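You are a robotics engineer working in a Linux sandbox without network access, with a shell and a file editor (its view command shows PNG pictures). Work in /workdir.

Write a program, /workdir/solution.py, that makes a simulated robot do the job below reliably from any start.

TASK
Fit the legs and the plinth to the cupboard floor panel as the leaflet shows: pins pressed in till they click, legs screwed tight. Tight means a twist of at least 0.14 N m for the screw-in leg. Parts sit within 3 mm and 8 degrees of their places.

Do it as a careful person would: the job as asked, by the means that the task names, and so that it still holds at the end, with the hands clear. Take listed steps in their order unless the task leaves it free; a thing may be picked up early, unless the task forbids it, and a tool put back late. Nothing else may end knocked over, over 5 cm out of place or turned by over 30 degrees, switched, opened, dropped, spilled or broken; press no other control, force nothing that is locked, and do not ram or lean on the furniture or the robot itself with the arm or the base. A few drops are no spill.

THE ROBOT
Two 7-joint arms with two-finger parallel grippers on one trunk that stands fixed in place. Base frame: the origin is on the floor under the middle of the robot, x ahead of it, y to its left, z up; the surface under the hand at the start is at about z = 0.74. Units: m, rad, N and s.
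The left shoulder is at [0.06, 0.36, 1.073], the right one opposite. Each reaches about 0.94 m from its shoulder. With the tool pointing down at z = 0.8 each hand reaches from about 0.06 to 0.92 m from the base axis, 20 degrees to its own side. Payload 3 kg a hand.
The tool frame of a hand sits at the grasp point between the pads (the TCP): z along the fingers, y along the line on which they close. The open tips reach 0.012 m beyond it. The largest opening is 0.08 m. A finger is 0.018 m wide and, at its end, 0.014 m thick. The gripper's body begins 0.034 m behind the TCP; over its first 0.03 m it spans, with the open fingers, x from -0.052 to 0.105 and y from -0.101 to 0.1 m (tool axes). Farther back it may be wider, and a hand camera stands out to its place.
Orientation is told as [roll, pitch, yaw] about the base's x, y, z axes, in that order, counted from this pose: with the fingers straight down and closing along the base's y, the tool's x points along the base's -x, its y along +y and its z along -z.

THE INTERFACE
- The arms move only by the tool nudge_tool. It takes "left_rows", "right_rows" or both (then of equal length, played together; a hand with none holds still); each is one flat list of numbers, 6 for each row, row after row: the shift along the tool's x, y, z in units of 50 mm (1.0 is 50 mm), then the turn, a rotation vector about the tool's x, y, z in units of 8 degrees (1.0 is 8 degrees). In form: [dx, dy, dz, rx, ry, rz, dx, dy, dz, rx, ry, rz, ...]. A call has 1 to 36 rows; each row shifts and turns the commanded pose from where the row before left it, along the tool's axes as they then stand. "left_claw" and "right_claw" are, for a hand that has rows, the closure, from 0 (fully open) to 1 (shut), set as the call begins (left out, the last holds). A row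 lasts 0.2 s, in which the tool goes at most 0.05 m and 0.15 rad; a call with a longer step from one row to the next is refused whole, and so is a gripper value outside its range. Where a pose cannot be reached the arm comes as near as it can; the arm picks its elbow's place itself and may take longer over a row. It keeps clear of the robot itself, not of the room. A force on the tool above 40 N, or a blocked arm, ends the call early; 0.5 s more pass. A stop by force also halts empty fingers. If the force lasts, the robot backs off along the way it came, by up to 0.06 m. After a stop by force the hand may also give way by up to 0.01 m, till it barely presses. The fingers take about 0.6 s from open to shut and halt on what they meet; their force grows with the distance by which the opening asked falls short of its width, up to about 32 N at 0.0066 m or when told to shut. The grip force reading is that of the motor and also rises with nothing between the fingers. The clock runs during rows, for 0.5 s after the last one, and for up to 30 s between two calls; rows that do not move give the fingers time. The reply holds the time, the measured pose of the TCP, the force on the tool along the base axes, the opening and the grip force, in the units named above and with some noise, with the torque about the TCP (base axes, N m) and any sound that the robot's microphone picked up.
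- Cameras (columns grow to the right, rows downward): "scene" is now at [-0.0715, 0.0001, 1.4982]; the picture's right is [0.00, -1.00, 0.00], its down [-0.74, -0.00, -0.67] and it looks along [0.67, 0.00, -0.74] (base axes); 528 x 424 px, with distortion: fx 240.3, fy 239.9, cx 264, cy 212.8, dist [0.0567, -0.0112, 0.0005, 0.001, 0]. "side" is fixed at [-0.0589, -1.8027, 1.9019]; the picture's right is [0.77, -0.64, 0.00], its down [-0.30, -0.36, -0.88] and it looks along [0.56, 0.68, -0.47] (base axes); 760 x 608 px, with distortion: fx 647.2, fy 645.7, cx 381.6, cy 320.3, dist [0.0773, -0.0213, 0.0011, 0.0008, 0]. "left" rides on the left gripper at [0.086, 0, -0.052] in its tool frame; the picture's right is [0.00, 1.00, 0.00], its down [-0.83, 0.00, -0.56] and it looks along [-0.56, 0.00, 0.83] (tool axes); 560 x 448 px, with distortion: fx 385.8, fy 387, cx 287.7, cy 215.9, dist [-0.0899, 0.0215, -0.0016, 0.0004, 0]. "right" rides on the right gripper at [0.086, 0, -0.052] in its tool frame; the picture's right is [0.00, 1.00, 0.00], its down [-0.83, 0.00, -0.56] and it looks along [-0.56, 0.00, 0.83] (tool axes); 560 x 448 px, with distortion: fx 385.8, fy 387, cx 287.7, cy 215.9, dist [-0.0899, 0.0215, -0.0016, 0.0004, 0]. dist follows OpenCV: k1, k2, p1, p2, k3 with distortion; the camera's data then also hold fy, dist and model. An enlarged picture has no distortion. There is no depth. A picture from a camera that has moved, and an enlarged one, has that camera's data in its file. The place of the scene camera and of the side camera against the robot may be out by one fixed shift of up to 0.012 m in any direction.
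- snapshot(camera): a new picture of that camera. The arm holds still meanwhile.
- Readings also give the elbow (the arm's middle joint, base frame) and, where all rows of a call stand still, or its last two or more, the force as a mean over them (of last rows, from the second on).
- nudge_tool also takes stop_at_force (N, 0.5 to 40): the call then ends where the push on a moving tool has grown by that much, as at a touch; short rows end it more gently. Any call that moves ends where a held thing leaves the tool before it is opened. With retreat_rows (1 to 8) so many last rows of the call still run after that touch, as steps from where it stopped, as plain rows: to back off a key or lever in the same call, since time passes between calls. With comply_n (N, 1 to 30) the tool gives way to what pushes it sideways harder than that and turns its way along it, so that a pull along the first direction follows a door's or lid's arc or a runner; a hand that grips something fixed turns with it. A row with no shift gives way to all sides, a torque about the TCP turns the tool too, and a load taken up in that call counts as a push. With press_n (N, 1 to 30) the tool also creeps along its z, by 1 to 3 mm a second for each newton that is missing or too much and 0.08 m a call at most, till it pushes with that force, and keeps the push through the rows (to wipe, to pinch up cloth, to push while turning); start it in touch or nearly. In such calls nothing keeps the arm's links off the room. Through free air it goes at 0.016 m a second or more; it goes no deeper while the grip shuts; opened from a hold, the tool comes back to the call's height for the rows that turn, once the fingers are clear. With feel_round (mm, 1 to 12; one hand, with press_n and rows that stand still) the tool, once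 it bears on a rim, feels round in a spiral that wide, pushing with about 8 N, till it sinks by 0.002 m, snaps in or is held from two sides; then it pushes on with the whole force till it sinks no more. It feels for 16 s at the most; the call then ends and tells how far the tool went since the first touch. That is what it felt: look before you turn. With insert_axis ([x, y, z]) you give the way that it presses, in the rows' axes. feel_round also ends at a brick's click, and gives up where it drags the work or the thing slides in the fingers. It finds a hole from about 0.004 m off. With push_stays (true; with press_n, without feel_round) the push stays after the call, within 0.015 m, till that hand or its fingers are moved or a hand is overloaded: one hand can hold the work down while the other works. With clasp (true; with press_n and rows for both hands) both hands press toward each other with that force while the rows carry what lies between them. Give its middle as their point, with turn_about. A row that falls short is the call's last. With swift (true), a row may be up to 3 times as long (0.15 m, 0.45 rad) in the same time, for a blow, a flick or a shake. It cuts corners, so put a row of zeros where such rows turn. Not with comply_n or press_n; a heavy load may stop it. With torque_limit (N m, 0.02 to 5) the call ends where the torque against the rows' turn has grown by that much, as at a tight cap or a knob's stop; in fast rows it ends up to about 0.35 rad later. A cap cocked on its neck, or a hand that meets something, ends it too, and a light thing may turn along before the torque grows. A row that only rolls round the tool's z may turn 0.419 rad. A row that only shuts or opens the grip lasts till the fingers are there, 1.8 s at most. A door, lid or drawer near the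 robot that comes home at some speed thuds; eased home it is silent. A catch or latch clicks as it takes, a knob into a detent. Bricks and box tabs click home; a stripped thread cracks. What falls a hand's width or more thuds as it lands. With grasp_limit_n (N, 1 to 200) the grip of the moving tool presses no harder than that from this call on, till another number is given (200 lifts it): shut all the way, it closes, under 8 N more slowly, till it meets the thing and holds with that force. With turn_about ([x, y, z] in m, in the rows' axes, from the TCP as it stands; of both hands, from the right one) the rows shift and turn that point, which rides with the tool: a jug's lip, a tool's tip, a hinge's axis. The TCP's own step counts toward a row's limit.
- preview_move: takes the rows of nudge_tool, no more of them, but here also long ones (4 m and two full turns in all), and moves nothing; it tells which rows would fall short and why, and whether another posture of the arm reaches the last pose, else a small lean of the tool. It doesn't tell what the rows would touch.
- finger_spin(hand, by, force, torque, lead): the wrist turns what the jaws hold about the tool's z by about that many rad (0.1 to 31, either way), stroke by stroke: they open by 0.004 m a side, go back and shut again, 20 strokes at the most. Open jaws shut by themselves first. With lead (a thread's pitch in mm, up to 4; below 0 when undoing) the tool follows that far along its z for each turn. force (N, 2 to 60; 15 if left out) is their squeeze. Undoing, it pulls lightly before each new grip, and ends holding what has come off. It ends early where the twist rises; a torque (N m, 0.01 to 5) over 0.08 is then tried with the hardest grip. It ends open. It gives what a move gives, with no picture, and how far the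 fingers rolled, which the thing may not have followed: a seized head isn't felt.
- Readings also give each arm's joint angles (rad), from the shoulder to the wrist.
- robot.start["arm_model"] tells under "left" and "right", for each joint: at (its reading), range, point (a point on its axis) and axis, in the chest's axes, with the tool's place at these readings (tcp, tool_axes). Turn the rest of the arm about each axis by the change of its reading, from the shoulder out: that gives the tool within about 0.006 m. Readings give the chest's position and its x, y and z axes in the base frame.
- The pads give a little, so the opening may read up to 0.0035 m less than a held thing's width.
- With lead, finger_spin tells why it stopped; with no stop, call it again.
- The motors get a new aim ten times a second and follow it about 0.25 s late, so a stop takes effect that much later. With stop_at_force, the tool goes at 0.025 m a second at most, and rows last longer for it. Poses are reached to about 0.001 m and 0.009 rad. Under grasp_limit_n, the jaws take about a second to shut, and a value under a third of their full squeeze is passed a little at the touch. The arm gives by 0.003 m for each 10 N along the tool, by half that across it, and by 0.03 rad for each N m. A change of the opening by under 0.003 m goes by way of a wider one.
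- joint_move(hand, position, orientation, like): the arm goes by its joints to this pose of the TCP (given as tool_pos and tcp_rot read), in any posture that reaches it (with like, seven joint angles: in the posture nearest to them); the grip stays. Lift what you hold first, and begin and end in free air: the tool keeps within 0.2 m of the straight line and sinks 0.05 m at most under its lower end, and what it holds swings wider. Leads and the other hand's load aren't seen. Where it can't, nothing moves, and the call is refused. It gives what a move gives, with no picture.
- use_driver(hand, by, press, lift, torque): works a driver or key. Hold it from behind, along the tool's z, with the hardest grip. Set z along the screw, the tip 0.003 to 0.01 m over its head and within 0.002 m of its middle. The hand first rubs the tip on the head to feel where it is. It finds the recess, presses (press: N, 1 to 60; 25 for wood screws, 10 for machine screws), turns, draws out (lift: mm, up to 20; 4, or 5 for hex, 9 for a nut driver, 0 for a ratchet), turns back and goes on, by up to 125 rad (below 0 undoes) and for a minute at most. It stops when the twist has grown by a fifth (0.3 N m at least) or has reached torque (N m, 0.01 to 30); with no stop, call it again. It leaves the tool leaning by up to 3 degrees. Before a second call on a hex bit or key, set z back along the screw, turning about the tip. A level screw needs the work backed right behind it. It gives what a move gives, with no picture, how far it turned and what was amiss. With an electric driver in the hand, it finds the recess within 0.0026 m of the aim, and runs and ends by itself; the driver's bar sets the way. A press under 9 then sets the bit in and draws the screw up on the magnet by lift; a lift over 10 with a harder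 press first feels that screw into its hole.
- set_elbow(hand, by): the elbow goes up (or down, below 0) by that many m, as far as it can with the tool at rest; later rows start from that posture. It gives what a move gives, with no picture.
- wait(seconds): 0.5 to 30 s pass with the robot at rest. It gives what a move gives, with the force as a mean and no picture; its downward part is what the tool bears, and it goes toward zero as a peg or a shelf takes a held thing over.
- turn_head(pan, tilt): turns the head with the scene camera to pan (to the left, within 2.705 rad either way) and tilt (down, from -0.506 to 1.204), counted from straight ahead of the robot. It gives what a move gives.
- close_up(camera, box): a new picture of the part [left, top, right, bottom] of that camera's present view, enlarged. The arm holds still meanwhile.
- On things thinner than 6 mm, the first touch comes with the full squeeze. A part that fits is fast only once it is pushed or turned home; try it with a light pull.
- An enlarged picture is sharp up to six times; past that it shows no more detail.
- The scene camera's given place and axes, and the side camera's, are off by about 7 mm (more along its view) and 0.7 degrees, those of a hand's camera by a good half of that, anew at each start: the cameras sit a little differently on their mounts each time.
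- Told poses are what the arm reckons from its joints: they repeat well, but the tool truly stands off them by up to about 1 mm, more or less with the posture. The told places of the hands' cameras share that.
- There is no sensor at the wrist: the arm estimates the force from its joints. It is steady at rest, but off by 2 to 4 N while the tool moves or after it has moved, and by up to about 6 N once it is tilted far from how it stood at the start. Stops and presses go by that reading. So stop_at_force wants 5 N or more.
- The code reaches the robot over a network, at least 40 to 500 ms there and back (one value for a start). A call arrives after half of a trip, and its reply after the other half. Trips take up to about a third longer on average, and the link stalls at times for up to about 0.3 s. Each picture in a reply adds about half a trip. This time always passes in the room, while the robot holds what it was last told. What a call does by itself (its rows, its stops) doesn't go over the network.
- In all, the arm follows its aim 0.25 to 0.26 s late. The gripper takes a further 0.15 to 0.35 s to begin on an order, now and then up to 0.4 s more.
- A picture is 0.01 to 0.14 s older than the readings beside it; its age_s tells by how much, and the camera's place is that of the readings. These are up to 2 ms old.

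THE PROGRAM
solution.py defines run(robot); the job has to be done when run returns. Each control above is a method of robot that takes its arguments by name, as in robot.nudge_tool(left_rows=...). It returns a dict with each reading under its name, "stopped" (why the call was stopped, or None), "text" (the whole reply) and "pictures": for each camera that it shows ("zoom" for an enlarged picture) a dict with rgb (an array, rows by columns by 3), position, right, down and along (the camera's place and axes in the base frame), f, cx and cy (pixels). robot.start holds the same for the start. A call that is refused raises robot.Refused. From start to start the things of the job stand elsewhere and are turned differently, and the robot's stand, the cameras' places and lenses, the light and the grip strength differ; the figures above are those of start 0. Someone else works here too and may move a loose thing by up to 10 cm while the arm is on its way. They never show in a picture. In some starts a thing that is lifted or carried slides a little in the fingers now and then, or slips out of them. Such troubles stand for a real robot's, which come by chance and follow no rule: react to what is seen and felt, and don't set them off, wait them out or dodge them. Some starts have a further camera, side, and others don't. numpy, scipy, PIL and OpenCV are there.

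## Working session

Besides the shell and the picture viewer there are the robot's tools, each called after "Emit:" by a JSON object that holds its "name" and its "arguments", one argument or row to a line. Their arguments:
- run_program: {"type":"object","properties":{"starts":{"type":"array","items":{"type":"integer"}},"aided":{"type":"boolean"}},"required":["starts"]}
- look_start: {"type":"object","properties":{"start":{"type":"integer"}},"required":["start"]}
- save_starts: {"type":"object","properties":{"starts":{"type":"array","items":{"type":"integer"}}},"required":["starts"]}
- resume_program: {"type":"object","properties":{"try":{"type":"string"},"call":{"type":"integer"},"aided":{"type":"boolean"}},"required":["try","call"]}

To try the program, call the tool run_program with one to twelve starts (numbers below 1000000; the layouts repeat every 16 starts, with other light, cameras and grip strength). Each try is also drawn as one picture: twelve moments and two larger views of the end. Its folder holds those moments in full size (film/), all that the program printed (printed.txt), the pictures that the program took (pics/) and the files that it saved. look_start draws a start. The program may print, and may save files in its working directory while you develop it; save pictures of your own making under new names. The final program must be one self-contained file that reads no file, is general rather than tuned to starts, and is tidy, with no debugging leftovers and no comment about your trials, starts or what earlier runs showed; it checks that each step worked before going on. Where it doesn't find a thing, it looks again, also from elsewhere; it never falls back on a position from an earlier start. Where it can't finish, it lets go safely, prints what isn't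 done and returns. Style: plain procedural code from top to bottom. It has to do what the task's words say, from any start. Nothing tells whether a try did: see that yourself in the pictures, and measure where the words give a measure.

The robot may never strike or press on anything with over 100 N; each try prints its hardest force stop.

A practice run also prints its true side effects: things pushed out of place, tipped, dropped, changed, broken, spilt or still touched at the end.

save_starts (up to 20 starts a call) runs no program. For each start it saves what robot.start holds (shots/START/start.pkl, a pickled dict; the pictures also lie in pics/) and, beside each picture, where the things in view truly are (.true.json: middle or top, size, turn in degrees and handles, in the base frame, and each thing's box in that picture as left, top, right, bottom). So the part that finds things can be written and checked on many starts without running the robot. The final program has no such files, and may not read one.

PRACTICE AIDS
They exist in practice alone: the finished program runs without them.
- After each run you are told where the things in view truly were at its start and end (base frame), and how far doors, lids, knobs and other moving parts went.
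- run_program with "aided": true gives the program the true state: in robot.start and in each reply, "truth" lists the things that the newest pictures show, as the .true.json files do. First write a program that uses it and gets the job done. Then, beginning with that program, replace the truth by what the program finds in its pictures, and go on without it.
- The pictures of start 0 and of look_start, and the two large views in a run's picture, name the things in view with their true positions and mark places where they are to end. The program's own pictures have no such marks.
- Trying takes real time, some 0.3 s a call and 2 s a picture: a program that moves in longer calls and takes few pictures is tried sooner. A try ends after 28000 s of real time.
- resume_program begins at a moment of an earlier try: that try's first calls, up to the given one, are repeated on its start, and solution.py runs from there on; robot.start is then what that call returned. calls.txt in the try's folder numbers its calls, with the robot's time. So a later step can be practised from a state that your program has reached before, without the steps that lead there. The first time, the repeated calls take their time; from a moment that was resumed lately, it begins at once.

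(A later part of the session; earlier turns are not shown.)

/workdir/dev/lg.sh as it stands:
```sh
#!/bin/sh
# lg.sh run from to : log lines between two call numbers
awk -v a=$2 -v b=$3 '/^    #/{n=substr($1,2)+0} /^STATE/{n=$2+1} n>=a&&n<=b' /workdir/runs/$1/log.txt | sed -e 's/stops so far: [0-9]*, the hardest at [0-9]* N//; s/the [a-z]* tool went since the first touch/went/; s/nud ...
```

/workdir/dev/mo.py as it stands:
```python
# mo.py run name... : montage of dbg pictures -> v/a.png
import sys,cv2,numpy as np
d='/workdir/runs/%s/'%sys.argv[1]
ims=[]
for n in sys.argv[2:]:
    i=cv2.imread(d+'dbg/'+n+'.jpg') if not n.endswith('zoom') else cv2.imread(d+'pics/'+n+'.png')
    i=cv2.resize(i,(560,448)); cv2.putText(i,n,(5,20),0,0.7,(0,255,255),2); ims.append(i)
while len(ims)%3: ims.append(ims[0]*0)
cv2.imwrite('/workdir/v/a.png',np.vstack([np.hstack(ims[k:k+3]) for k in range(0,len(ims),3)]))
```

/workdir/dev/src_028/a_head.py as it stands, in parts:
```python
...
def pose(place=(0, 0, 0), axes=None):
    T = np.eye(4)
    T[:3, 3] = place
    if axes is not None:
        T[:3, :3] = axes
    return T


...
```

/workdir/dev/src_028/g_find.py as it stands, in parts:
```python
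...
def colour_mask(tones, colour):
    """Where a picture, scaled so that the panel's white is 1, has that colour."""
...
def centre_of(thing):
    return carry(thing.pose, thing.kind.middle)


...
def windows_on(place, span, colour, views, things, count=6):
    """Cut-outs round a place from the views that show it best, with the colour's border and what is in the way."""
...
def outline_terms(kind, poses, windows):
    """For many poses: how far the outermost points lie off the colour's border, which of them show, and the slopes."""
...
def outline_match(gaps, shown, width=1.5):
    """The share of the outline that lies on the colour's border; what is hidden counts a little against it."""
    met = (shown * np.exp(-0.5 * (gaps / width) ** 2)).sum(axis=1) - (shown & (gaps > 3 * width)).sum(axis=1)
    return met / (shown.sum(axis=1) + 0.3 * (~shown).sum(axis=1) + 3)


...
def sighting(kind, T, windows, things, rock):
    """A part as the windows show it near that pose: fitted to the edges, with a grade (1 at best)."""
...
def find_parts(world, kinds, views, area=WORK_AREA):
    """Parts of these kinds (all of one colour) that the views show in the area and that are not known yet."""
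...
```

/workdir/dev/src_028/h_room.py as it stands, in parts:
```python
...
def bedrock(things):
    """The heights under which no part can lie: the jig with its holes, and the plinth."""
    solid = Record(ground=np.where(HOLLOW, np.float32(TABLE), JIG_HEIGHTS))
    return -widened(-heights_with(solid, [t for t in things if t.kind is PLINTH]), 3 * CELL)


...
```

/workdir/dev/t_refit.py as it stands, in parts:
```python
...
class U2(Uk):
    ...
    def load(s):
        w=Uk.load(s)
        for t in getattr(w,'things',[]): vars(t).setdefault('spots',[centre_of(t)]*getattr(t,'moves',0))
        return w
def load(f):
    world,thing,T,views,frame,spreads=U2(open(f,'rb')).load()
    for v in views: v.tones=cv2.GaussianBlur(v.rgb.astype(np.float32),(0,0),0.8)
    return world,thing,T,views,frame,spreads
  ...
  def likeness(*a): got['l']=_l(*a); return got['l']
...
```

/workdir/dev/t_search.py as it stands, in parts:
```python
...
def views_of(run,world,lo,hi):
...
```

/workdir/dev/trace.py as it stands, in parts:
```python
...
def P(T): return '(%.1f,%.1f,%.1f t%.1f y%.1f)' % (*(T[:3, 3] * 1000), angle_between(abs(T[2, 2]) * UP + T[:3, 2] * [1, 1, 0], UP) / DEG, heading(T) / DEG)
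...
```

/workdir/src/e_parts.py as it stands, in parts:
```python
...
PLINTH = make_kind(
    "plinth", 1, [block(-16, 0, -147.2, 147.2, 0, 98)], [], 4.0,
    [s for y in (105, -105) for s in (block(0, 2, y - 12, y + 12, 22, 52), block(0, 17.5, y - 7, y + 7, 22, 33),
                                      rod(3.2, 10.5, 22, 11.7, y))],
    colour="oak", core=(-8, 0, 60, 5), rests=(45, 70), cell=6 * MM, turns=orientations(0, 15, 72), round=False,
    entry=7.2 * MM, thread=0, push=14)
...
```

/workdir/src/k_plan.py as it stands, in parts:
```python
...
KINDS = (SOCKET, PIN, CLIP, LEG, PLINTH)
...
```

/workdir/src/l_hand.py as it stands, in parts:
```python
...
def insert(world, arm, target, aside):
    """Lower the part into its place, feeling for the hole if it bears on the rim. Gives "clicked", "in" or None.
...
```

```bash
cd /workdir; dev/lg.sh 032_start7 699 763 170 | grep -v "^ refit clip grade 0.[0-4]" | head -120
```

```text
#699 1416s l rows=4 (-61.5,105.5,124.1 t0.6 y179.8) F [ 2.1 -3.1 -0.4] o54.4 
 refit clip grade 0.80 (-61.6,105.4,6.2 t0.3 y0.2) moved [-0.1 0.4 0.7 0. 0.3 0.2]
SEATED True clip [-0.1 0.4 0.7 0. 0.3 0.2]
STATE 700
ROUTE clip (52.9,158.5,0.1 t2.3 y88.7) left c2.0 tool (52.9,158.5,14.2 t0.0 y128.7) mis0 w47 -> (-61.5,-105.0,5.5 t0.0 y0.0) real 1598 cpu 266
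#701 1420s l rows=11 claw=0.32 (53.4,158.3,129.3 t0.1 y128.5) F [ 1.2 -2.2 0.1] o54.4 
 refit clip grade 0.57 (53.3,159.0,0.4 t0.2 y88.9) moved [ 0.4 0.5 0.3 -0.2 0.1 0.2]
#703 1424s l rows=6 saf=12 (53.8,158.5,59.7 t0.1 y128.5) F [ 1.6 -2.5 -0.6] o54.4 
 refit clip grade 0.58 (53.2,158.8,0.8 t1.2 y86.8) moved [-0.6 -0.1 0.6 -1. 0.1 -2.1]
#705 1425s l rows=2 (53.9,159.6,59.6 t1.0 y127.1) F [ 1.3 -3.8 0.8] o54.4 
#706 1426s l rows=2 (54.0,159.5,60.7 t1.0 y126.5) F [ 1.6 -4.3 1.5] o54.4 
#707 1427s l rows=2 (53.3,159.5,60.0 t1.2 y126.7) F [ 1.2 -2.9 0.9] o54.4 
#708 1429s l rows=4 saf=9 (53.1,159.4,22.9 t1.1 y126.5) F [ 1.1 -1.9 -1. ] o54.4 
#709 1430s l rows=2 saf=9 (53.4,159.2,14.8 t1.1 y126.5) F [ 2.8 -2.4 0.5] o54.4 
#710 1432s l rows=1 claw=1.0 (53.3,158.8,14.9 t1.0 y126.9) F [ 0.7 -2.1 0.8] o46.5 
#711 1434s l rows=4 saf=16 (53.1,159.4,46.3 t1.0 y126.9) F [ 1.4 -3.5 -0.9] o46.5 
#712 1435s l rows=4 (52.9,159.1,76.5 t1.0 y126.9) F [ 1.7 -2.4 0.4] o46.5 
 refit clip grade 0.59 (53.0,158.7,62.5 t1.8 y86.5) moved [-0. 0.3 -0.3 0.2 -0.7 0.3]
 refit clip grade 0.54 (52.8,159.0,63.4 t2.8 y86.1) moved [-0.6 0.3 -1.1 0.2 3.4 0.7]
 refit clip grade 0.53 (52.8,159.0,63.4 t2.8 y86.3) moved [-0.9 0.3 -7.1 0.2 3.4 0.5]
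 refit clip grade 0.53 (52.8,159.0,63.4 t2.8 y86.6) moved [-5.6 0.3 -0.8 0.2 3.5 0.2]
 refit clip grade 0.53 (52.8,159.0,63.3 t2.7 y86.6) moved [-0.6 0.3 -1.1 0.2 18.3 0.3]
 grip [ 0.2 0.3 13.8] axis [ 1.4 0.4 -100. ]
#714 1439s l rows=15 (-63.1,-104.5,77.1 t0.7 y40.5) F [ 0.8 -2.2 0.4] o46.5 
 refit clip grade 0.57 (-63.2,-104.7,63.6 t0.6 y0.2) moved [ 0.1 -0.1 -0.1 0.3 -0.4 -0.1]
 refit clip grade 0.62 (-63.2,-104.6,63.6 t0.7 y-13.7) moved [ 0.3 -0.1 -0.1 0.3 -0.5 13.8]
 refit clip grade 0.54 (-63.2,-104.6,63.6 t0.7 y-5.6) moved [ 0.3 0. -6.1 0.4 -0.4 5.7]
 refit clip grade 0.58 (-63.2,-104.6,63.6 t0.7 y-13.0) moved [-4.6 -1.2 -0.1 0.3 -0.5 13.1]
 refit clip grade 0.51 (-63.2,-104.6,63.6 t0.7 y-2.9) moved [ 5.2 0.2 0. 0.4 -0.4 3. ]
 refit clip grade 0.55 (-63.1,-104.7,63.6 t0.7 y-8.4) moved [ 0.3 -0.1 -0. 0.8 -15.4 8.5]
 refit clip grade 0.58 (-63.1,-104.5,63.7 t1.0 y-10.2) moved [ 0.4 0. -0.2 -0.4 14.6 10.4]
 grip [ 0.2 0.2 13.7] axis [ 2. 0.8 -100. ]
 lineup mouth (-61.4,-105.4,5.5 t0.0 y-0.0) seat (-61.4,-105.4,5.5 t0.0 y-0.0)
#717 1442s l rows=4 (-62.2,-104.6,53.3 t1.3 y40.1) F [ 1. -3.9 0.2] o46.5 
#718 1443s l rows=2 (-62.2,-105.5,53.4 t1.3 y40.1) F [ 1. -3. 0.] o46.5 
#719 1444s l rows=2 (-62.3,-105.5,52.3 t1.3 y40.1) F [ 0.4 -3.6 -0.8] o46.5 
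#720 1446s l rows=12 saf=7 (-61.3,-105.7,30.1 t1.4 y40.4) F [ 1.3 -1.7 -0.1] o46.4 STOP row 11
#721 1447s l rows=3 press_n=10 (-61.6,-105.2,28.7 t1.5 y40.4) F [ 3.3 -0.5 8.7] o46.4 
 held at (-60.9,-105.3,15.1 t0.7 y0.0)
#722 1464s l rows=3 press_n=14 feel_round=2.5 (-60.4,-105.1,27.6 t0.9 y40.2) F [0.5 0.1 2.4] o46.5 went: [0.0012, 0.0001, -0.0011] | stopped in row 3 (left hand): it sank
 held at (-60.2,-105.3,13.9 t2.0 y-0.1)
#723 1466s l rows=4 saf=20 (-60.1,-105.4,55.4 t0.7 y40.2) F [ 1.5 -3.7 0.3] o46.5 
INSERT None
#724 1468s l rows=6 (-62.1,-105.9,76.3 t1.5 y40.3) F [ 1.4 -2.9 0.1] o46.5 
 grip [ 2. 0.5 11.8] axis [-13.6 -1.7 -99.1]
 refit socket grade 0.72 (-60.8,-105.1,0.7 t0.2 y-0.0) moved [ 0.7 -0.1 -0. 0.1 -0.2 -0. ]
 lineup mouth (-60.8,-105.1,5.5 t0.0 y-0.0) seat (-60.8,-105.1,5.5 t0.0 y-0.0)
#727 1470s l rows=4 (-62.1,-106.4,50.9 t7.8 y46.8) F [ 1.3 -2.5 -0.1] o46.5 
#728 1473s l rows=12 saf=7 (-60.9,-105.4,28.1 t7.9 y47.1) F [ 4.3 -0.2 1.4] o46.4 STOP row 11
#729 1474s l rows=3 press_n=10 (-60.9,-105.3,27.8 t7.8 y47.1) F [ 5.6 -0.3 8.5] o46.4 
 held at (-60.4,-105.3,15.9 t0.4 y-0.1)
#730 1490s l rows=3 press_n=14 feel_round=2.5 (-59.5,-105.3,27.4 t9.7 y44.0) F [ 0.5 -2.2 2.1] o46.5 went: [0.0013, 0.0, -0.0005] | stopped in row 3 (left hand): it sank 
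 held at (-59.4,-105.5,15.5 t1.8 y-3.3)
#731 1491s l rows=4 saf=20 (-59.0,-105.4,53.0 t9.7 y44.0) F [ 2.3 -2. -1.3] o46.5 
INSERT None
#732 1493s l rows=6 (-61.7,-105.2,74.4 t7.7 y47.1) F [ 1.4 -2.3 -0.2] o46.5 
 grip [ 3.6 0.2 10.4] axis [-28.5 -1.8 -95.8]
 refit socket grade 0.75 (-60.8,-105.0,0.6 t0.2 y-0.0) moved [ 0.7 -0. -0.1 0.2 -0.1 -0. ]
 lineup mouth (-60.8,-105.0,5.5 t0.0 y-0.0) seat (-60.8,-105.0,5.5 t0.0 y-0.0)
#735 1495s l rows=4 (-59.9,-104.2,49.6 t16.8 y48.2) F [ 1.5 -0.9 0.7] o46.5 
#736 1498s l rows=12 saf=7 (-59.4,-105.1,27.8 t16.6 y48.0) F [ 0.9 -2. -0.8] o46.5 STOP row 11
#737 1499s l rows=3 press_n=10 (-59.9,-104.2,26.3 t16.5 y47.8) F [ 2.3 -4.3 8.2] o46.5 
 held at (-59.5,-103.9,15.4 t0.5 y-0.2)
#738 1505s l rows=3 press_n=14 feel_round=2.5 (-58.9,-105.2,26.8 t16.8 y47.8) F [ 0.1 -1.4 0.9] o46.5 went: [0.0011, -0.001, 0.0005] | stopped in row 3 (left hand): it sa
 held at (-58.7,-104.9,15.9 t0.2 y-0.3)
#739 1507s l rows=4 saf=20 (-58.6,-105.4,52.6 t16.7 y47.8) F [ 0.5 -2. -1.6] o46.5 
INSERT None
SETBACK a clip doesn't go into its place
#740 1508s r wait seconds=0.5 (-238.9,-401.4,292.1 t0.3 y-179.6) F [-1.5 -2.3 -0.4] o20.6 
#741 1509s r wait seconds=0.5 (-238.9,-401.4,292.1 t0.3 y-179.6) F [-1.8 -1.8 -0.4] o20.6 
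#742 1515s l rows=22 (54.1,158.4,28.0 t17.4 y135.1) F [ 2.4 -3.2 0.1] o46.5 
 refit clip grade 0.59 (50.9,159.7,18.2 t7.3 y87.1) moved [ 1.2 -0.5 -1.3 0. 7.9 -0.7]
 refit clip grade 0.58 (33.6,171.2,21.8 t6.4 y83.7) moved [ 19. -5.2 -16.7 -0. 7.2 3. ]
 refit clip grade 0.69 (33.5,172.1,20.2 t12.3 y72.6) moved [15.3 -6.3 -7.7 1.2 13.2 13.6]
 refit clip grade 0.58 (51.1,159.6,18.2 t7.3 y86.8) moved [ 5.9 -0.5 -1.9 0.1 7.9 -0.4]
 grip [25.7 -4.1 0.5] axis [-48.5 -9.1 -87. ]
#744 1517s l rows=6 (64.4,153.9,21.8 t29.7 y148.8) F [-28.9 10. 7.6] o46.5 J[-0.12 0.76 0.47 2.12 0.1 -0.1 -0.52] low 113/145
#745 1518s l rows=2 (64.7,157.1,21.5 t29.9 y149.4) F [-2.1 3.6 4. ] o46.4 | stopped in row 2 (left hand): the force on the tool passed its limit at 51 N (the readings are
SETBACK the left hand was stopped on its way: stopped in row 2 (left hand): the force on the tool passed its limit at 51 N (the readings are from after the stop); the com
#746 1519s r wait seconds=0.5 (-239.2,-401.0,292.4 t0.3 y-179.6) F [-1.1 -1.1 -2.1] o20.6 
#747 1520s r wait seconds=0.5 (-239.2,-401.0,292.5 t0.3 y-179.6) F [-1. -0.4 -1.7] o20.6 
#748 1524s l rows=10 (76.0,147.6,44.3 t30.5 y151.1) F [ 1.4 -0.6 4.2] o46.5 | stopped in row 9 (left hand): the force on the tool passed its limit at 40 N (the readings a
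SETBACK the left hand was stopped on its way: stopped in row 9 (left hand): the force on the tool passed its limit at 40 N (the readings are from after the stop); the com
#749 1524s r wait seconds=0.5 (-239.2,-401.1,292.2 t0.3 y-179.6) F [-1.2 -0.6 -0.9] o20.6 
#750 1526s r wait seconds=0.5 (-239.2,-401.1,292.1 t0.3 y-179.6) F [-0.8 -0.6 -1.3] o20.6 
#751 1528s l rows=8 (75.6,150.9,43.2 t29.8 y151.1) F [2. 0.4 4.2] o46.5 | stopped in row 8 (left hand): the force on the tool passed its limit at 40 N (the readings are f
SETBACK the left hand was stopped on its way: stopped in row 8 (left hand): the force on the tool passed its limit at 40 N (the readings are from after the stop); the com
#752 1529s r wait seconds=0.5 (-239.2,-401.3,292.2 t0.3 y-179.6) F [-1.3 -0.7 -1.6] o20.6 
#753 1530s r wait seconds=0.5 (-239.2,-401.3,292.1 t0.3 y-179.6) F [-1.4 -0.6 -1.6] o20.6 
#754 1533s l rows=8 (75.8,151.9,43.2 t30.2 y150.9) F [0.5 0.2 3.9] o46.5 | stopped in row 8 (left hand): the force on the tool passed its limit at 40 N (the readings are 
SETBACK the left hand was stopped on its way: stopped in row 8 (left hand): the force on the tool passed its limit at 40 N (the readings are from after the stop); the com
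#755 1534s r wait seconds=0.5 (-239.2,-401.1,292.2 t0.3 y-179.6) F [-0.9 -0.6 -3.3] o20.6 
#756 1536s r wait seconds=0.5 (-239.2,-401.1,292.2 t0.3 y-179.6) F [ 0. -0.3 -2.7] o20.6 
#757 1538s l rows=8 (75.3,151.8,43.2 t30.1 y150.9) F [1.1 0.3 1.9] o46.4 | stopped in row 8 (left hand): the force on the tool passed its limit at 40 N (the readings are 
SETBACK the left hand was stopped on its way: stopped in row 8 (left hand): the force on the tool passed its limit at 40 N (the readings are from after the stop); the com
#758 1541s l rows=8 (74.5,150.1,43.7 t30.2 y151.0) F [ 1.5 -1.6 3.9] o46.5 | stopped in row 7 (left hand): the force on the tool passed its limit at 40 N (the readings ar
SETBACK the left hand was stopped on its way: stopped in row 7 (left hand): the force on the tool passed its limit at 40 N (the readings are from after the stop); the com
#759 1543s l rows=35 saf=6 (74.0,151.6,43.5 t30.3 y150.9) F [ 0.9 -0.1 2.2] o46.4 | STOP row 1
#760 1544s l rows=2 claw=0.32 (74.5,150.5,43.6 t30.3 y150.9) F [ 1.5 -2.9 0.9] o54.4 J[-0.05 0.71 0.46 2.09 0.46 -0.08 -0.76] low 140/158
#761 1546s l rows=6 (57.6,166.2,81.9 t30.3 y150.9) F [ 1.3 -3.5 -0.4] o54.4 J[-0.13 0.58 0.52 2.2 0.47 -0.05 -0.76] low 179/199
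#762 1549s l rows=14 (-240.3,440.2,290.4 t0.2 y-179.9) F [ 0.3 -3.6 -1. ] o54.4 
#763 1551s r rows=4 (-241.2,-400.0,291.4 t0.2 y179.9) F [ 1.8 -1. -0.7] o20.6 
END real 1802 cpu 277 calls 763
```

```bash
cd /workdir; grep -n "STOCK" runs/032_start7/log.txt | tail -2 | cut -c1-200; python dev/mo.py 032_start7 702_clip0 704_clip1 713_clip0 715_clip0 725_clip0 743_clip0
```

```text
760:STOCK True pi(37.8,11.3,7.1 t89.3 y-67.2)0.79
849:STOCK True cl(52.9,158.5,0.1 t2.3 y88.7)0.67
```

View /workdir/v/a.png

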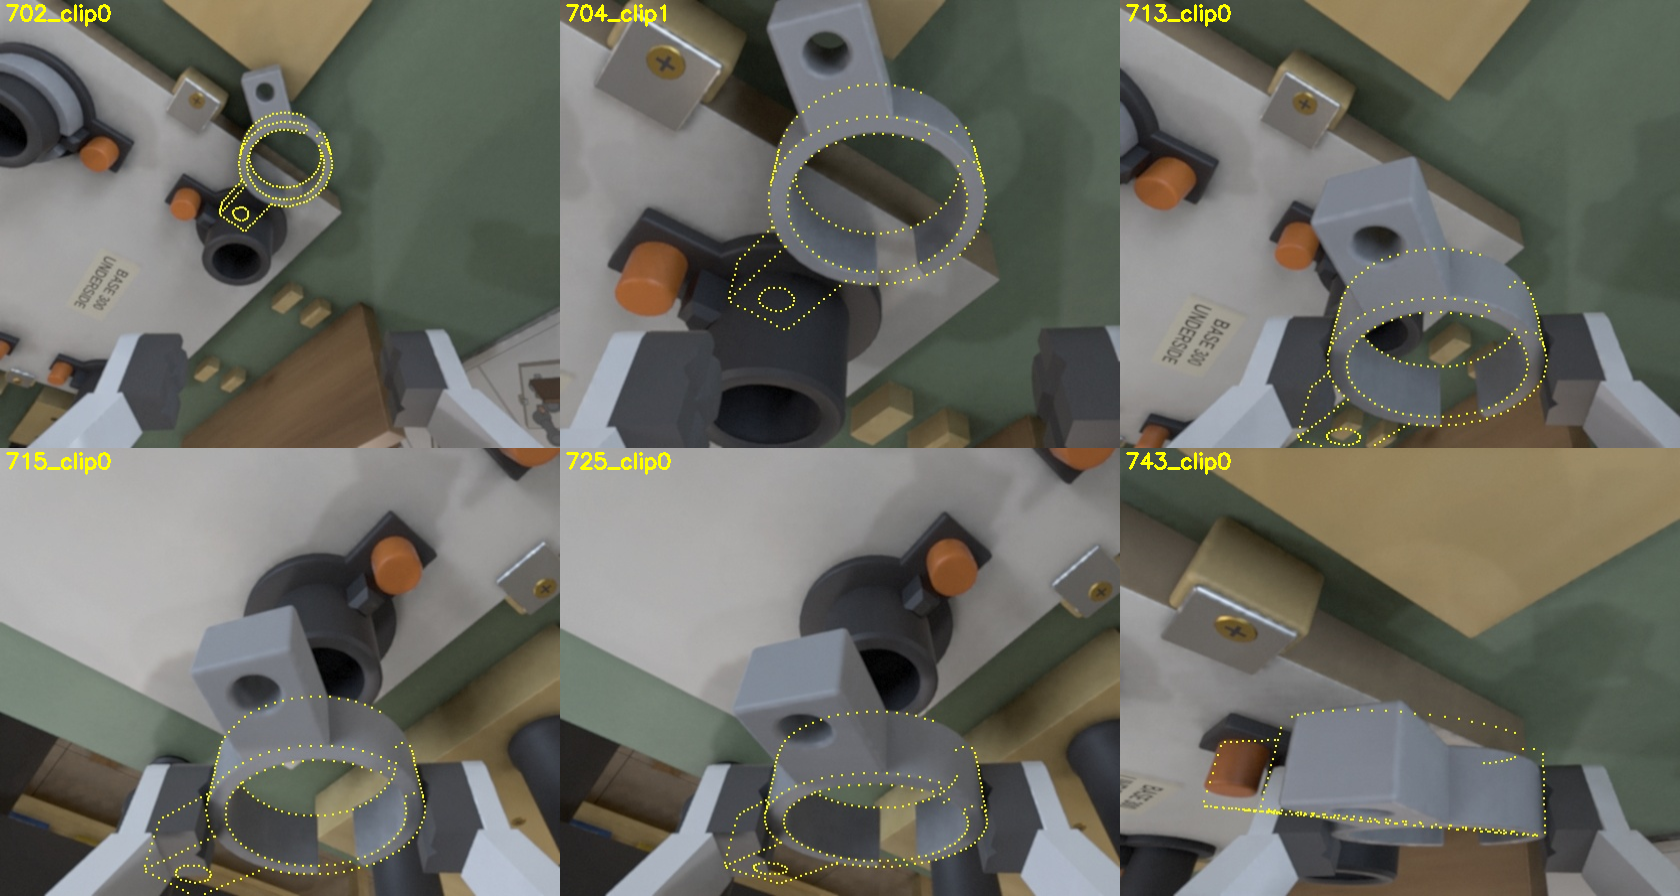

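```bash
cd /workdir; grep -n "^ROUTE pin\|^INSERT\|SEATED.*pin\|snap\|pop" runs/032_start7/log.txt | cut -c1-150 | sed -e 's/  */ /g' | head -50; echo; grep -l "heard: pop" runs/*/log.txt; grep -c "SEATED.*pin" runs/0[23]*/log.txt | grep -v ":0"
```

```text
87:INSERT in
125:INSERT in
158:INSERT in
311:INSERT in
318:ROUTE pin (-2.5,-358.0,-1.8 t1.0 y28.1) right c1.5 tool (-2.5,-358.0,14.2 t0.0 y110.0) mis0 w13 -> (24.5,-105.0,4.7 t0.0 y70.0) real 771 cpu 151
346: #287 606s r nudge_ rows=3 press_n=26 (23.6,-105.6,20.4 t1.0 y-179.2) F [ 4. 0.4 18.5] o12.7 heard: snap 
349:INSERT clicked
353:ROUTE pin (52.7,-351.7,-1.9 t1.1 y22.4) right c2.1 tool (52.7,-351.7,14.1 t0.0 y-170.0) mis0 w13 -> (24.5,105.0,4.7 t0.0 y-10.0) real 810 cpu 16
379: #309 659s r nudge_ rows=3 press_n=14 feel_round=2.5 (25.6,104.0,19.3 t1.1 y-179.8) F [-0.1 -0.1 -1.8] o12.7 the right tool went since the firs
385:INSERT clicked
413:ROUTE pin (-113.6,-361.2,-1.7 t1.1 y-31.5) right c2.3 tool (-113.6,-361.2,14.3 t0.0 y-110.0) mis0 w13 -> (-24.5,105.0,4.7 t0.0 y100.0) real 904 
472:ROUTE pin (223.5,-51.4,-1.6 t1.0 y63.3) right c3.3 tool (221.5,-51.8,14.2 t15.0 y10.0) mis14 w13 -> (-24.5,105.0,4.7 t0.0 y0.0) real 983 cpu 184
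566:ROUTE pin (88.7,193.6,-10.9 t88.6 y118.1) left c6.4 tool (98.6,198.1,-4.2 t1.4 y24.0) mis90 w7 HAND -> (-24.5,105.0,4.7 t0.0 y-110.0) real 1143 c
620: #497 1026s r nudge_ rows=3 press_n=26 (-25.5,104.4,20.2 t0.6 y-10.3) F [ 1.2 0.1 20. ] o12.4 heard: snap 
623:INSERT clicked
644:ROUTE pin (70.9,54.8,7.0 t88.4 y42.6) left c12.2 tool (70.4,55.4,14.0 t1.6 y131.7) mis90 w13 PARK -> (140.0,180.0,-9.9 t88.4 y161.7) real 1274 cp
672:ROUTE pin (139.9,180.2,-11.3 t88.8 y162.2) left c7.7 tool (150.2,176.9,-4.5 t1.2 y-17.8) mis90 w7 HAND -> (-24.5,-105.0,4.7 t0.0 y170.0) real 131
731:ROUTE pin (165.8,238.1,-10.2 t87.6 y18.4) left c7.8 tool (162.6,248.4,-3.2 t2.4 y107.7) mis90 w7 HAND -> (-24.5,-105.0,4.7 t0.0 y170.0) real 1391
762:ROUTE pin (37.8,11.3,7.1 t89.3 y-67.2) left c8.1 tool (48.1,15.4,13.4 t0.7 y21.9) mis90 w7 HAND -> (-24.5,-105.0,4.7 t0.0 y170.0) real 1439 cpu 2
815: #645 1322s r nudge_ rows=3 press_n=26 (-21.9,-105.4,21.8 t22.4 y-168.6) F [ 2.8 2.7 21.3] o12.4 heard: snap 
818:INSERT clicked
881:INSERT in
928:INSERT None
947:INSERT None
966:INSERT None

runs/017_start24/log.txt
runs/021_start29/log.txt
runs/032_start6/log.txt
runs/021_start29/log.txt:1
```

```bash
cd /workdir; grep -n "^ROUTE\|^SEATED\|^INSERT\|^SETBACK\|^CHAOS\|^STOCK\|^FORGET" runs/032_start8/log.txt | cut -c1-170 | tail -32; ls runs/032_start8/dbg | tail -22 | tr '\n' ' '; cat runs/032_start8/printed.txt
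```

```text
325:ROUTE pin (79.7,-220.3,14.3 t0.3 y64.3) right c3.7 tool (83.4,-219.0,31.5 t23.0 y-160.0) mis22 w13   -> (-24.5,-105.0,4.7 t0.0 y-10.0) real 761 cpu 145
344:SEATED True socket [ 0.4 -0.1  0.   0.1  0.1  0.5]
351:INSERT clicked
355:ROUTE clip (92.5,316.1,-17.4 t0.2 y111.3) left c0.2 tool (92.5,316.1,-3.3 t0.0 y-108.7) mis0 w47   -> (-61.5,105.0,5.5 t0.0 y0.0) real 790 cpu 148
400:INSERT in
405:SEATED True clip [0.4 1.4 0.5 0.2 0.  2.3]
407:ROUTE clip (206.5,277.8,-17.1 t0.4 y-94.0) left c3.9 tool (206.5,277.8,-3.0 t0.0 y126.0) mis0 w47  PARK -> (169.9,285.8,-17.2 t0.0 y150.0) real 842 cpu 152
425:CHAOS clip (175.2,285.1,98.6 t0.1 y165.7)
428:SETBACK a clip has slipped out of the left hand
431:FORGET clip (170.0,285.1,98.7 t0.2 y150.0)
436:STOCK True cl(171.2,285.1,-17.5 t0.4 y150.3)0.94
438:ROUTE clip (171.2,285.1,-17.5 t0.4 y150.3) left c2.1 tool (171.2,285.1,-3.4 t0.0 y-169.7) mis0 w47   -> (-61.5,-105.0,5.5 t0.0 y0.0) real 885 cpu 156
453:CHAOS clip (171.4,286.0,69.9 t0.5 y150.7)
456:SETBACK a clip has slipped out of the left hand
459:FORGET clip (159.4,265.0,95.2 t0.2 y143.1)
464:STOCK True cl(172.9,286.0,-17.3 t0.4 y150.3)0.93
466:ROUTE clip (172.9,286.0,-17.3 t0.4 y150.3) left c2.1 tool (172.9,286.0,-3.2 t0.0 y-169.7) mis0 w47   -> (-61.5,-105.0,5.5 t0.0 y0.0) real 918 cpu 159
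484:CHAOS clip (-25.0,-43.1,95.0 t0.2 y24.1)
487:SETBACK a clip has slipped out of the left hand
490:FORGET clip (-61.6,-104.8,95.7 t0.1 y0.1)
499:STOCK True cl(-61.2,-103.0,12.0 t24.1 y-66.0)0.50
501:ROUTE clip (-61.2,-103.0,12.0 t24.1 y-66.0) right c6.9 tool (-83.5,-71.5,25.1 t24.1 y-66.0) mis0 w17  PARK -> (-49.9,-14.2,0.8 t0.0 y30.0) real 984 cpu 180
504:FORGET clip (-61.2,-103.0,12.0 t24.1 y-66.0)
505:SETBACK a clip isn't where it was
513:STOCK True cl(-61.1,-96.8,0.1 t2.1 y-59.5)0.50
515:ROUTE clip (-61.1,-96.8,0.1 t2.1 y-59.5) right c4.6 tool (-79.4,-65.8,14.2 t0.0 y120.5) mis0 w17  PARK -> (-49.9,-14.2,0.8 t0.0 y30.0) real 1047 cpu 199
518:FORGET clip (-61.1,-96.8,0.1 t2.1 y-59.5)
519:SETBACK a clip isn't where it was
528:STOCK True cl(-59.6,-99.2,3.9 t8.2 y-57.4)0.48
530:ROUTE clip (-59.6,-99.2,3.9 t8.2 y-57.4) right c5.1 tool (-79.5,-70.9,21.1 t8.2 y122.6) mis0 w17  PARK -> (-49.9,-14.2,0.8 t0.0 y30.0) real 1102 cpu 215
533:FORGET clip (-59.6,-99.2,3.9 t8.2 y-57.4)
534:SETBACK a clip isn't where it was
394_refit.pkl 406_clip0.jpg 406_refit.pkl 419_clip0.jpg 419_refit.pkl state056.pkl state085.pkl state096.pkl state119.pkl state142.pkl state167.pkl state189.pkl state211.pkl state241.pkl state264.pkl state284.pkl state314.pkl state340.pkl state363.pkl state392.pkl state404.pkl state417.pkl Setback: something has been moved
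Setback: a clip has slipped out of the left hand
Setback: a clip has slipped out of the left hand
Setback: a clip has slipped out of the left hand
Setback: a clip isn't where it was
Setback: a clip isn't where it was
Setback: a clip isn't where it was
Not done: 1 x clip
Not done: 4 x leg
Not done: 1 x plinth
```

```bash
cd /workdir; dev/lg.sh 032_start7 305 314 200 | grep -v refit; python dev/mo.py 032_start8 394_clip0 406_clip0 419_clip0 313_clip0 313_clip1 2>&1 || ls runs/032_start8/dbg | grep clip; dev/lg.sh 032_start8 296 314 200 | grep -v refit
```

```text
#306 640s r rows=2 (24.9,103.7,42.1 t0.3 y179.7) F [ 0.1 -0.2 0.6] o12.7 
#307 643s r rows=9 saf=7 (25.6,104.3,27.3 t0.1 y179.7) F [-0.1 -1. -0.1] o12.7 STOP row 9
#308 644s r rows=3 press_n=10 (25.4,104.1,26.8 t0.3 y179.8) F [ 2.1 1. 11.4] o12.7 
 held at (25.4,104.9,10.4 t0.4 y-10.2)
#309 659s r rows=3 press_n=14 feel_round=2.5 (25.6,104.0,19.3 t1.1 y-179.8) F [-0.1 -0.1 -1.8] o12.7 went: [0.0004, -0.0002, -0.0074] | heard: snap | stopped in row 3 (right hand): it sank and bears a
 held at (25.4,105.0,3.0 t0.9 y-9.7)
#310 660s r rows=3 press_n=26 (25.3,104.1,16.8 t1.3 y-179.6) F [-0.8 -0.6 18.2] o12.9 
 held at (25.2,105.3,0.5 t1.3 y-9.5)
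#311 661s r rows=1 (25.4,104.1,16.8 t1.5 y-179.6) F [-0.5 -1.5 4.8] o12.7 
#312 662s r rows=1 (25.4,104.1,16.8 t1.5 y-179.6) F [ 0.9 -1.2 2.6] o12.7 
INSERT clicked
#313 664s r rows=2 claw=0.74 (25.3,104.1,16.8 t1.4 y-179.6) F [-0.3 -0.7 -2.1] o20.8 
#314 666s r rows=6 (24.7,102.3,58.5 t1.1 y-179.6) F [ 0.3 -1.3 -0.9] o20.8 
[ WARN:0@0.021] global loadsave.cpp:275 findDecoder imread_('/workdir/runs/032_start8/dbg/313_clip0.jpg'): can't open/read file: check file path/integrity
Traceback (most recent call last):
  File "/workdir/dev/mo.py", line 7, in <module>
    i=cv2.resize(i,(560,448)); cv2.putText(i,n,(5,20),0,0.7,(0,255,255),2); ims.append(i)
cv2.error: OpenCV(4.12.0) /io/opencv/modules/imgproc/src/resize.cpp:4208: error: (-215:Assertion failed) !ssize.empty() in function 'resize'

289_clip0.jpg
291_clip1.jpg
298_clip0.jpg
300_clip0.jpg
314_clip0.jpg
314_clip1.jpg
316_clip0.jpg
318_clip1.jpg
328_clip0.jpg
342_clip0.jpg
344_clip1.jpg
351_clip0.jpg
365_clip0.jpg
367_clip1.jpg
377_clip0.jpg
394_clip0.jpg
406_clip0.jpg
419_clip0.jpg
#296 648s l rows=5 saf=16 (92.6,316.9,29.6 t0.4 y-108.9) F [-0.5 0.8 -0.7] o46.3 
#297 649s l rows=4 (92.6,316.7,59.1 t0.4 y-108.9) F [ 0.7 0. -1.2] o46.3 
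 grip [ 0.2 -0. 14.5] axis [ -0. 0.1 -100. ]
#299 655s l rows=20 (-61.3,104.9,77.0 t0.2 y139.5) F [-0.4 0.5 -1.5] o46.1 
 grip [-0.7 -0. 14.2] axis [ 0.6 -0. -100. ]
 lineup mouth (-61.0,105.5,5.5 t0.0 y-0.0) seat (-61.0,105.5,5.5 t0.0 y-0.0)
#302 657s l rows=4 (-60.7,106.2,53.0 t0.4 y140.9) F [ 0.2 -0.8 -1.3] o46.1 
#303 658s l rows=2 (-60.8,106.2,53.1 t0.4 y140.9) F [ 0.2 -0.7 -1.1] o46.1 
#304 660s l rows=2 (-61.6,105.3,53.1 t0.4 y140.9) F [ 0.5 -0.8 -1. ] o46.1 
#305 662s l rows=12 saf=7 (-61.4,106.5,30.9 t0.4 y141.1) F [-1.2 1.1 0.6] o46.1 STOP row 10
#306 663s l rows=3 press_n=10 (-61.7,106.5,28.9 t0.5 y141.4) F [-1.3 1.9 10. ] o46.1 
 held at (-61.2,106.1,14.7 t0.5 y0.4)
#307 668s l rows=3 press_n=14 feel_round=2.5 (-61.7,107.2,20.3 t2.6 y141.5) F [-0.2 0.3 0.4] o46.1 went: [-0.0001, 0.0006, -0.0087] | stopped in row 3 (left hand): it sank and bears again, or is held 
 held at (-61.8,106.9,6.1 t2.3 y0.6)
#308 670s l rows=3 press_n=8 (-61.6,107.3,20.1 t2.3 y141.5) F [ 0.3 -1.6 7.5] o46.1 
 held at (-61.6,107.0,5.9 t1.9 y0.6)
#309 670s l rows=1 (-61.7,107.2,20.2 t2.3 y141.5) F [ 0.2 -0.8 1.2] o46.1 
INSERT in
#310 672s l rows=2 claw=0.32 (-61.6,107.3,20.3 t2.8 y141.5) F [-0.1 -1.1 -0.8] o54.0 
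#311 674s l rows=6 (-59.2,106.8,65.3 t2.6 y141.5) F [-0.2 0.4 -0.1] o54.0 
#313 675s l rows=4 (-59.9,107.1,125.5 t2.7 y141.5) F [-0.7 0.3 -0.3] o54.0 
SEATED True clip [0.4 1.4 0.5 0.2 0. 2.3]
```

```bash
cd /workdir; python dev/mo.py 032_start8 394_clip0 406_clip0 419_clip0
```

```text
(no output)
```

View /workdir/v/a.png

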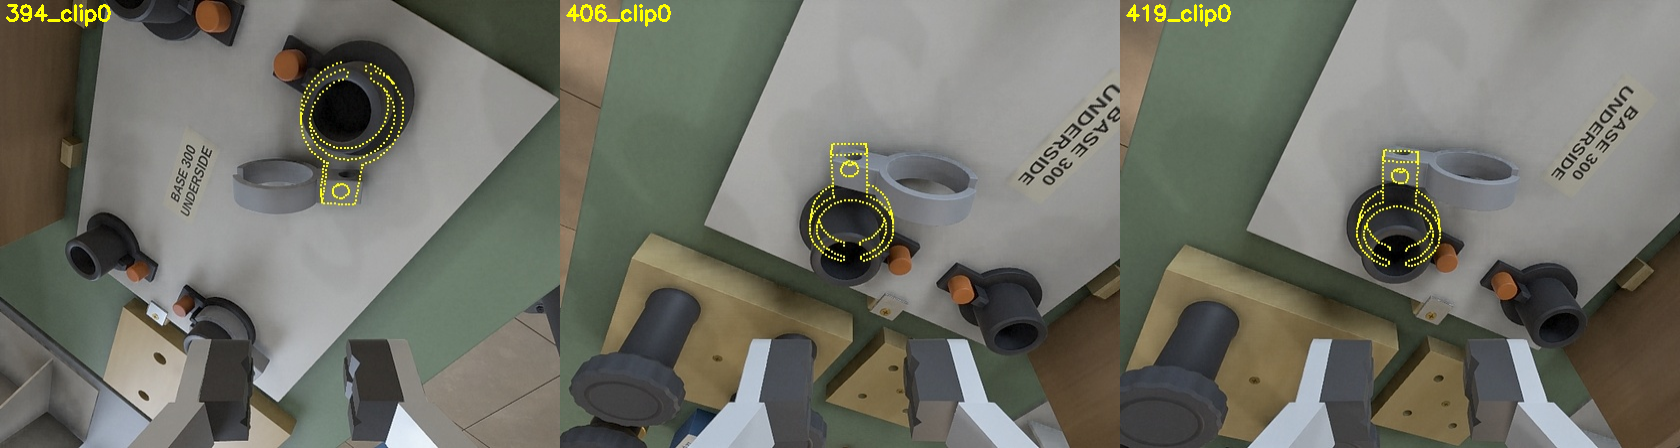

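```bash
cd /workdir; ls runs/032_start6/dbg/state* | tail -8 | tr '\n' ' '; cat > dev/t_pl2.py <<'P'
# t_pl2.py run state lo hi kind : replay a search over the whole area for one kind
import sys;sys.path.insert(0,'/workdir/dev'); args=sys.argv[1:]; sys.argv=sys.argv[:1]
import t_refit; from t_search import *
g=vars(t_refit)
_s=g['sighting']; _c=g['core_places']
V=os.environ.get('V')
def s(kind,T,*a):
    r=_s(kind,T,*a)
    if V and r.grade>float(V): print('    ',P(r.pose),'%.2f'%r.grade)
    return r
def c(*a):
    r=_c(*a)
    if V: print('cores',len(r),r[:5]*1000, r.min(axis=0)*1000 if len(r) else '', r.max(axis=0)*1000 if len(r) else '')
    return r
g['sighting']=s; g['core_places']=c
for a in args:
    run,st,lo,hi,kn=a.split(','); kind={k.name:k for k in KINDS}[kn]
    w=U2(open(f'/workdir/runs/{run}/dbg/state{int(st):03d}.pkl','rb')).load(); views=views_of(run,w,int(lo),int(hi))
    print('known',[(P(t.pose)) for t in w.things if t.kind is kind and not t.fitted],len(views))
    w.things=[t for t in w.things if t.fitted or (t.kind is not kind and kind is not PLINTH)]; t0=time.time()
    for t in find_parts(w,[kind],views): print(run,P(t.pose),'%.2f'%t.grade,'%.0fs'%(time.time()-t0),flush=True)
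P
export OMP_NUM_THREADS=1 OPENBLAS_NUM_THREADS=1; V=0.3 python dev/t_pl2.py 032_start6,930,931,985,plinth 2>&1 | tail -40
```

```text
runs/032_start6/dbg/state741.pkl runs/032_start6/dbg/state770.pkl runs/032_start6/dbg/state803.pkl runs/032_start6/dbg/state822.pkl runs/032_start6/dbg/state851.pkl runs/032_start6/dbg/state870.pkl runs/032_start6/dbg/state930.pkl runs/032_start6/dbg/state985.pkl      (-142.5,293.0,12.1 t3.8 y83.8) 0.40
     (-50.1,260.0,39.0 t10.8 y-89.0) 0.32
     (-141.6,290.4,13.1 t0.7 y83.8) 0.39
     (-39.7,258.6,36.4 t0.9 y-88.5) 0.33
     (-144.8,277.5,12.1 t4.6 y-95.9) 0.40
     (-49.3,276.7,38.5 t11.3 y91.2) 0.38
     (-142.2,275.6,12.1 t0.5 y-96.2) 0.38
     (-40.1,274.6,36.2 t0.8 y91.5) 0.38
     (-143.9,263.4,-2.6 t0.4 y-90.3) 0.45
     (-80.7,276.0,0.6 t1.2 y91.6) 0.59
     (-79.9,261.0,-2.5 t1.9 y-88.4) 0.53
     (-75.6,261.3,-2.7 t2.0 y-88.5) 0.53
     (-83.5,275.2,2.1 t1.6 y91.9) 0.57
     (-57.0,275.4,39.8 t17.0 y89.9) 0.40
     (-40.0,268.9,34.6 t0.6 y90.1) 0.31
     (-57.7,259.7,38.8 t17.0 y-90.1) 0.36
     (-40.2,253.5,34.9 t0.4 y-89.9) 0.30
     (-79.2,278.7,-1.1 t0.6 y90.3) 0.52
     (426.2,118.8,4.7 t6.6 y121.1) 0.32
     (431.3,122.0,0.8 t1.4 y121.8) 0.32
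     (428.2,119.0,27.4 t3.6 y120.2) 0.35
     (414.3,133.6,-1.6 t12.6 y130.2) 0.33
     (435.2,86.2,22.1 t5.0 y-66.0) 0.31
     (431.1,98.5,33.5 t5.1 y110.5) 0.44
     (434.4,122.1,25.3 t1.1 y62.2) 0.31
     (422.0,114.8,27.2 t1.3 y119.6) 0.36
     (422.4,100.4,29.5 t4.6 y-122.5) 0.31
     (428.0,102.0,29.6 t5.4 y-59.6) 0.31
     (430.6,117.9,29.8 t4.8 y119.5) 0.39
     (445.5,67.6,23.8 t2.9 y-74.7) 0.47
     (440.1,93.3,27.4 t5.2 y109.2) 0.36
     (426.7,106.9,26.0 t5.6 y56.4) 0.31
     (432.2,98.5,34.9 t6.2 y110.5) 0.41
     (437.6,78.9,25.1 t2.8 y105.0) 0.40
     (428.5,100.9,38.1 t2.8 y110.4) 0.43
     (439.8,93.1,30.1 t5.0 y109.1) 0.46
     (446.0,67.0,24.5 t3.5 y-75.1) 0.47
     (436.8,91.9,36.8 t9.4 y-65.6) 0.34
     (437.1,79.6,42.5 t5.4 y-71.9) 0.31
     (432.5,94.2,33.6 t4.2 y108.0) 0.45
```

```bash
cd /workdir; cat > dev/t_x.py <<'P'
import sys;sys.path.insert(0,'/workdir/dev'); args=sys.argv[1:]; sys.argv=sys.argv[:1]
import t_refit; from t_search import *
run,st,lo,hi=args
w=U2(open(f'/workdir/runs/{run}/dbg/state{int(st):03d}.pkl','rb')).load(); views=views_of(run,w,int(lo),int(hi))
pl=[t for t in w.things if t.kind is PLINTH][0]; things=[t for t in w.things if t.fitted]
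ws=windows_on(centre_of(pl),1.6*PLINTH.radius,'oak',views,things)
s=sighting(PLINTH,pl.pose,ws,things,bedrock(things)); print(P(pl.pose),P(s.pose),s.grade,likeness(PLINTH,s.pose,ws),outline_match(*outline_terms(PLINTH,s.pose[None],ws)[:2]))
ims=[]
for x in ws[:6]:
    v=x.view; m=colour_mask(v.tones/v.arm.white,'oak'); im=v.rgb[...,::-1].copy(); im[m>0]=im[m>0]//2+np.array([100,0,100],np.uint8); ims.append(cv2.resize(im,(560,448)))
cv2.imwrite('/workdir/v/a.png',np.vstack([np.hstack(ims[:3]),np.hstack(ims[3:])]))
P
export OMP_NUM_THREADS=1 OPENBLAS_NUM_THREADS=1; python dev/t_x.py 032_start6 930 931 985; grep -h "^SETBACK.*slipped" runs/02[3-9]*/log.txt | awk '{print $3}' | sort | uniq -c; ls -d runs/02[3-9]* | wc -l;  grep -h "^SETBACK" runs/02[3-9]*/log.txt | grep -v slipped | cut -c1-70 | sort | uniq -c
```

```text
(-40.6,279.0,-1.5 t0.1 y90.0) (-40.2,279.1,-2.2 t0.1 y90.0) 0.8395683790739582 (np.float64(0.9494949494949495), np.float64(0.6964705882352941)) [0.4]
      2 clip
      8 leg
      1 pin
      2 plinth
      4 socket
60
      6 SETBACK a clip isn't where it was
      4 SETBACK a leg isn't where it was
      1 SETBACK a pin doesn't go into its place
      1 SETBACK a pin isn't where it was
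      2 SETBACK a socket has turned out of its place
      2 SETBACK a socket isn't where it was
      4 SETBACK something has been moved
      1 SETBACK the left hand doesn't see the leg that it is to take
      5 SETBACK the left hand got no hold of a clip
      3 SETBACK the left hand was stopped on its way: stopped in row 1 (left h
      1 SETBACK the right hand got no hold of a pin
```

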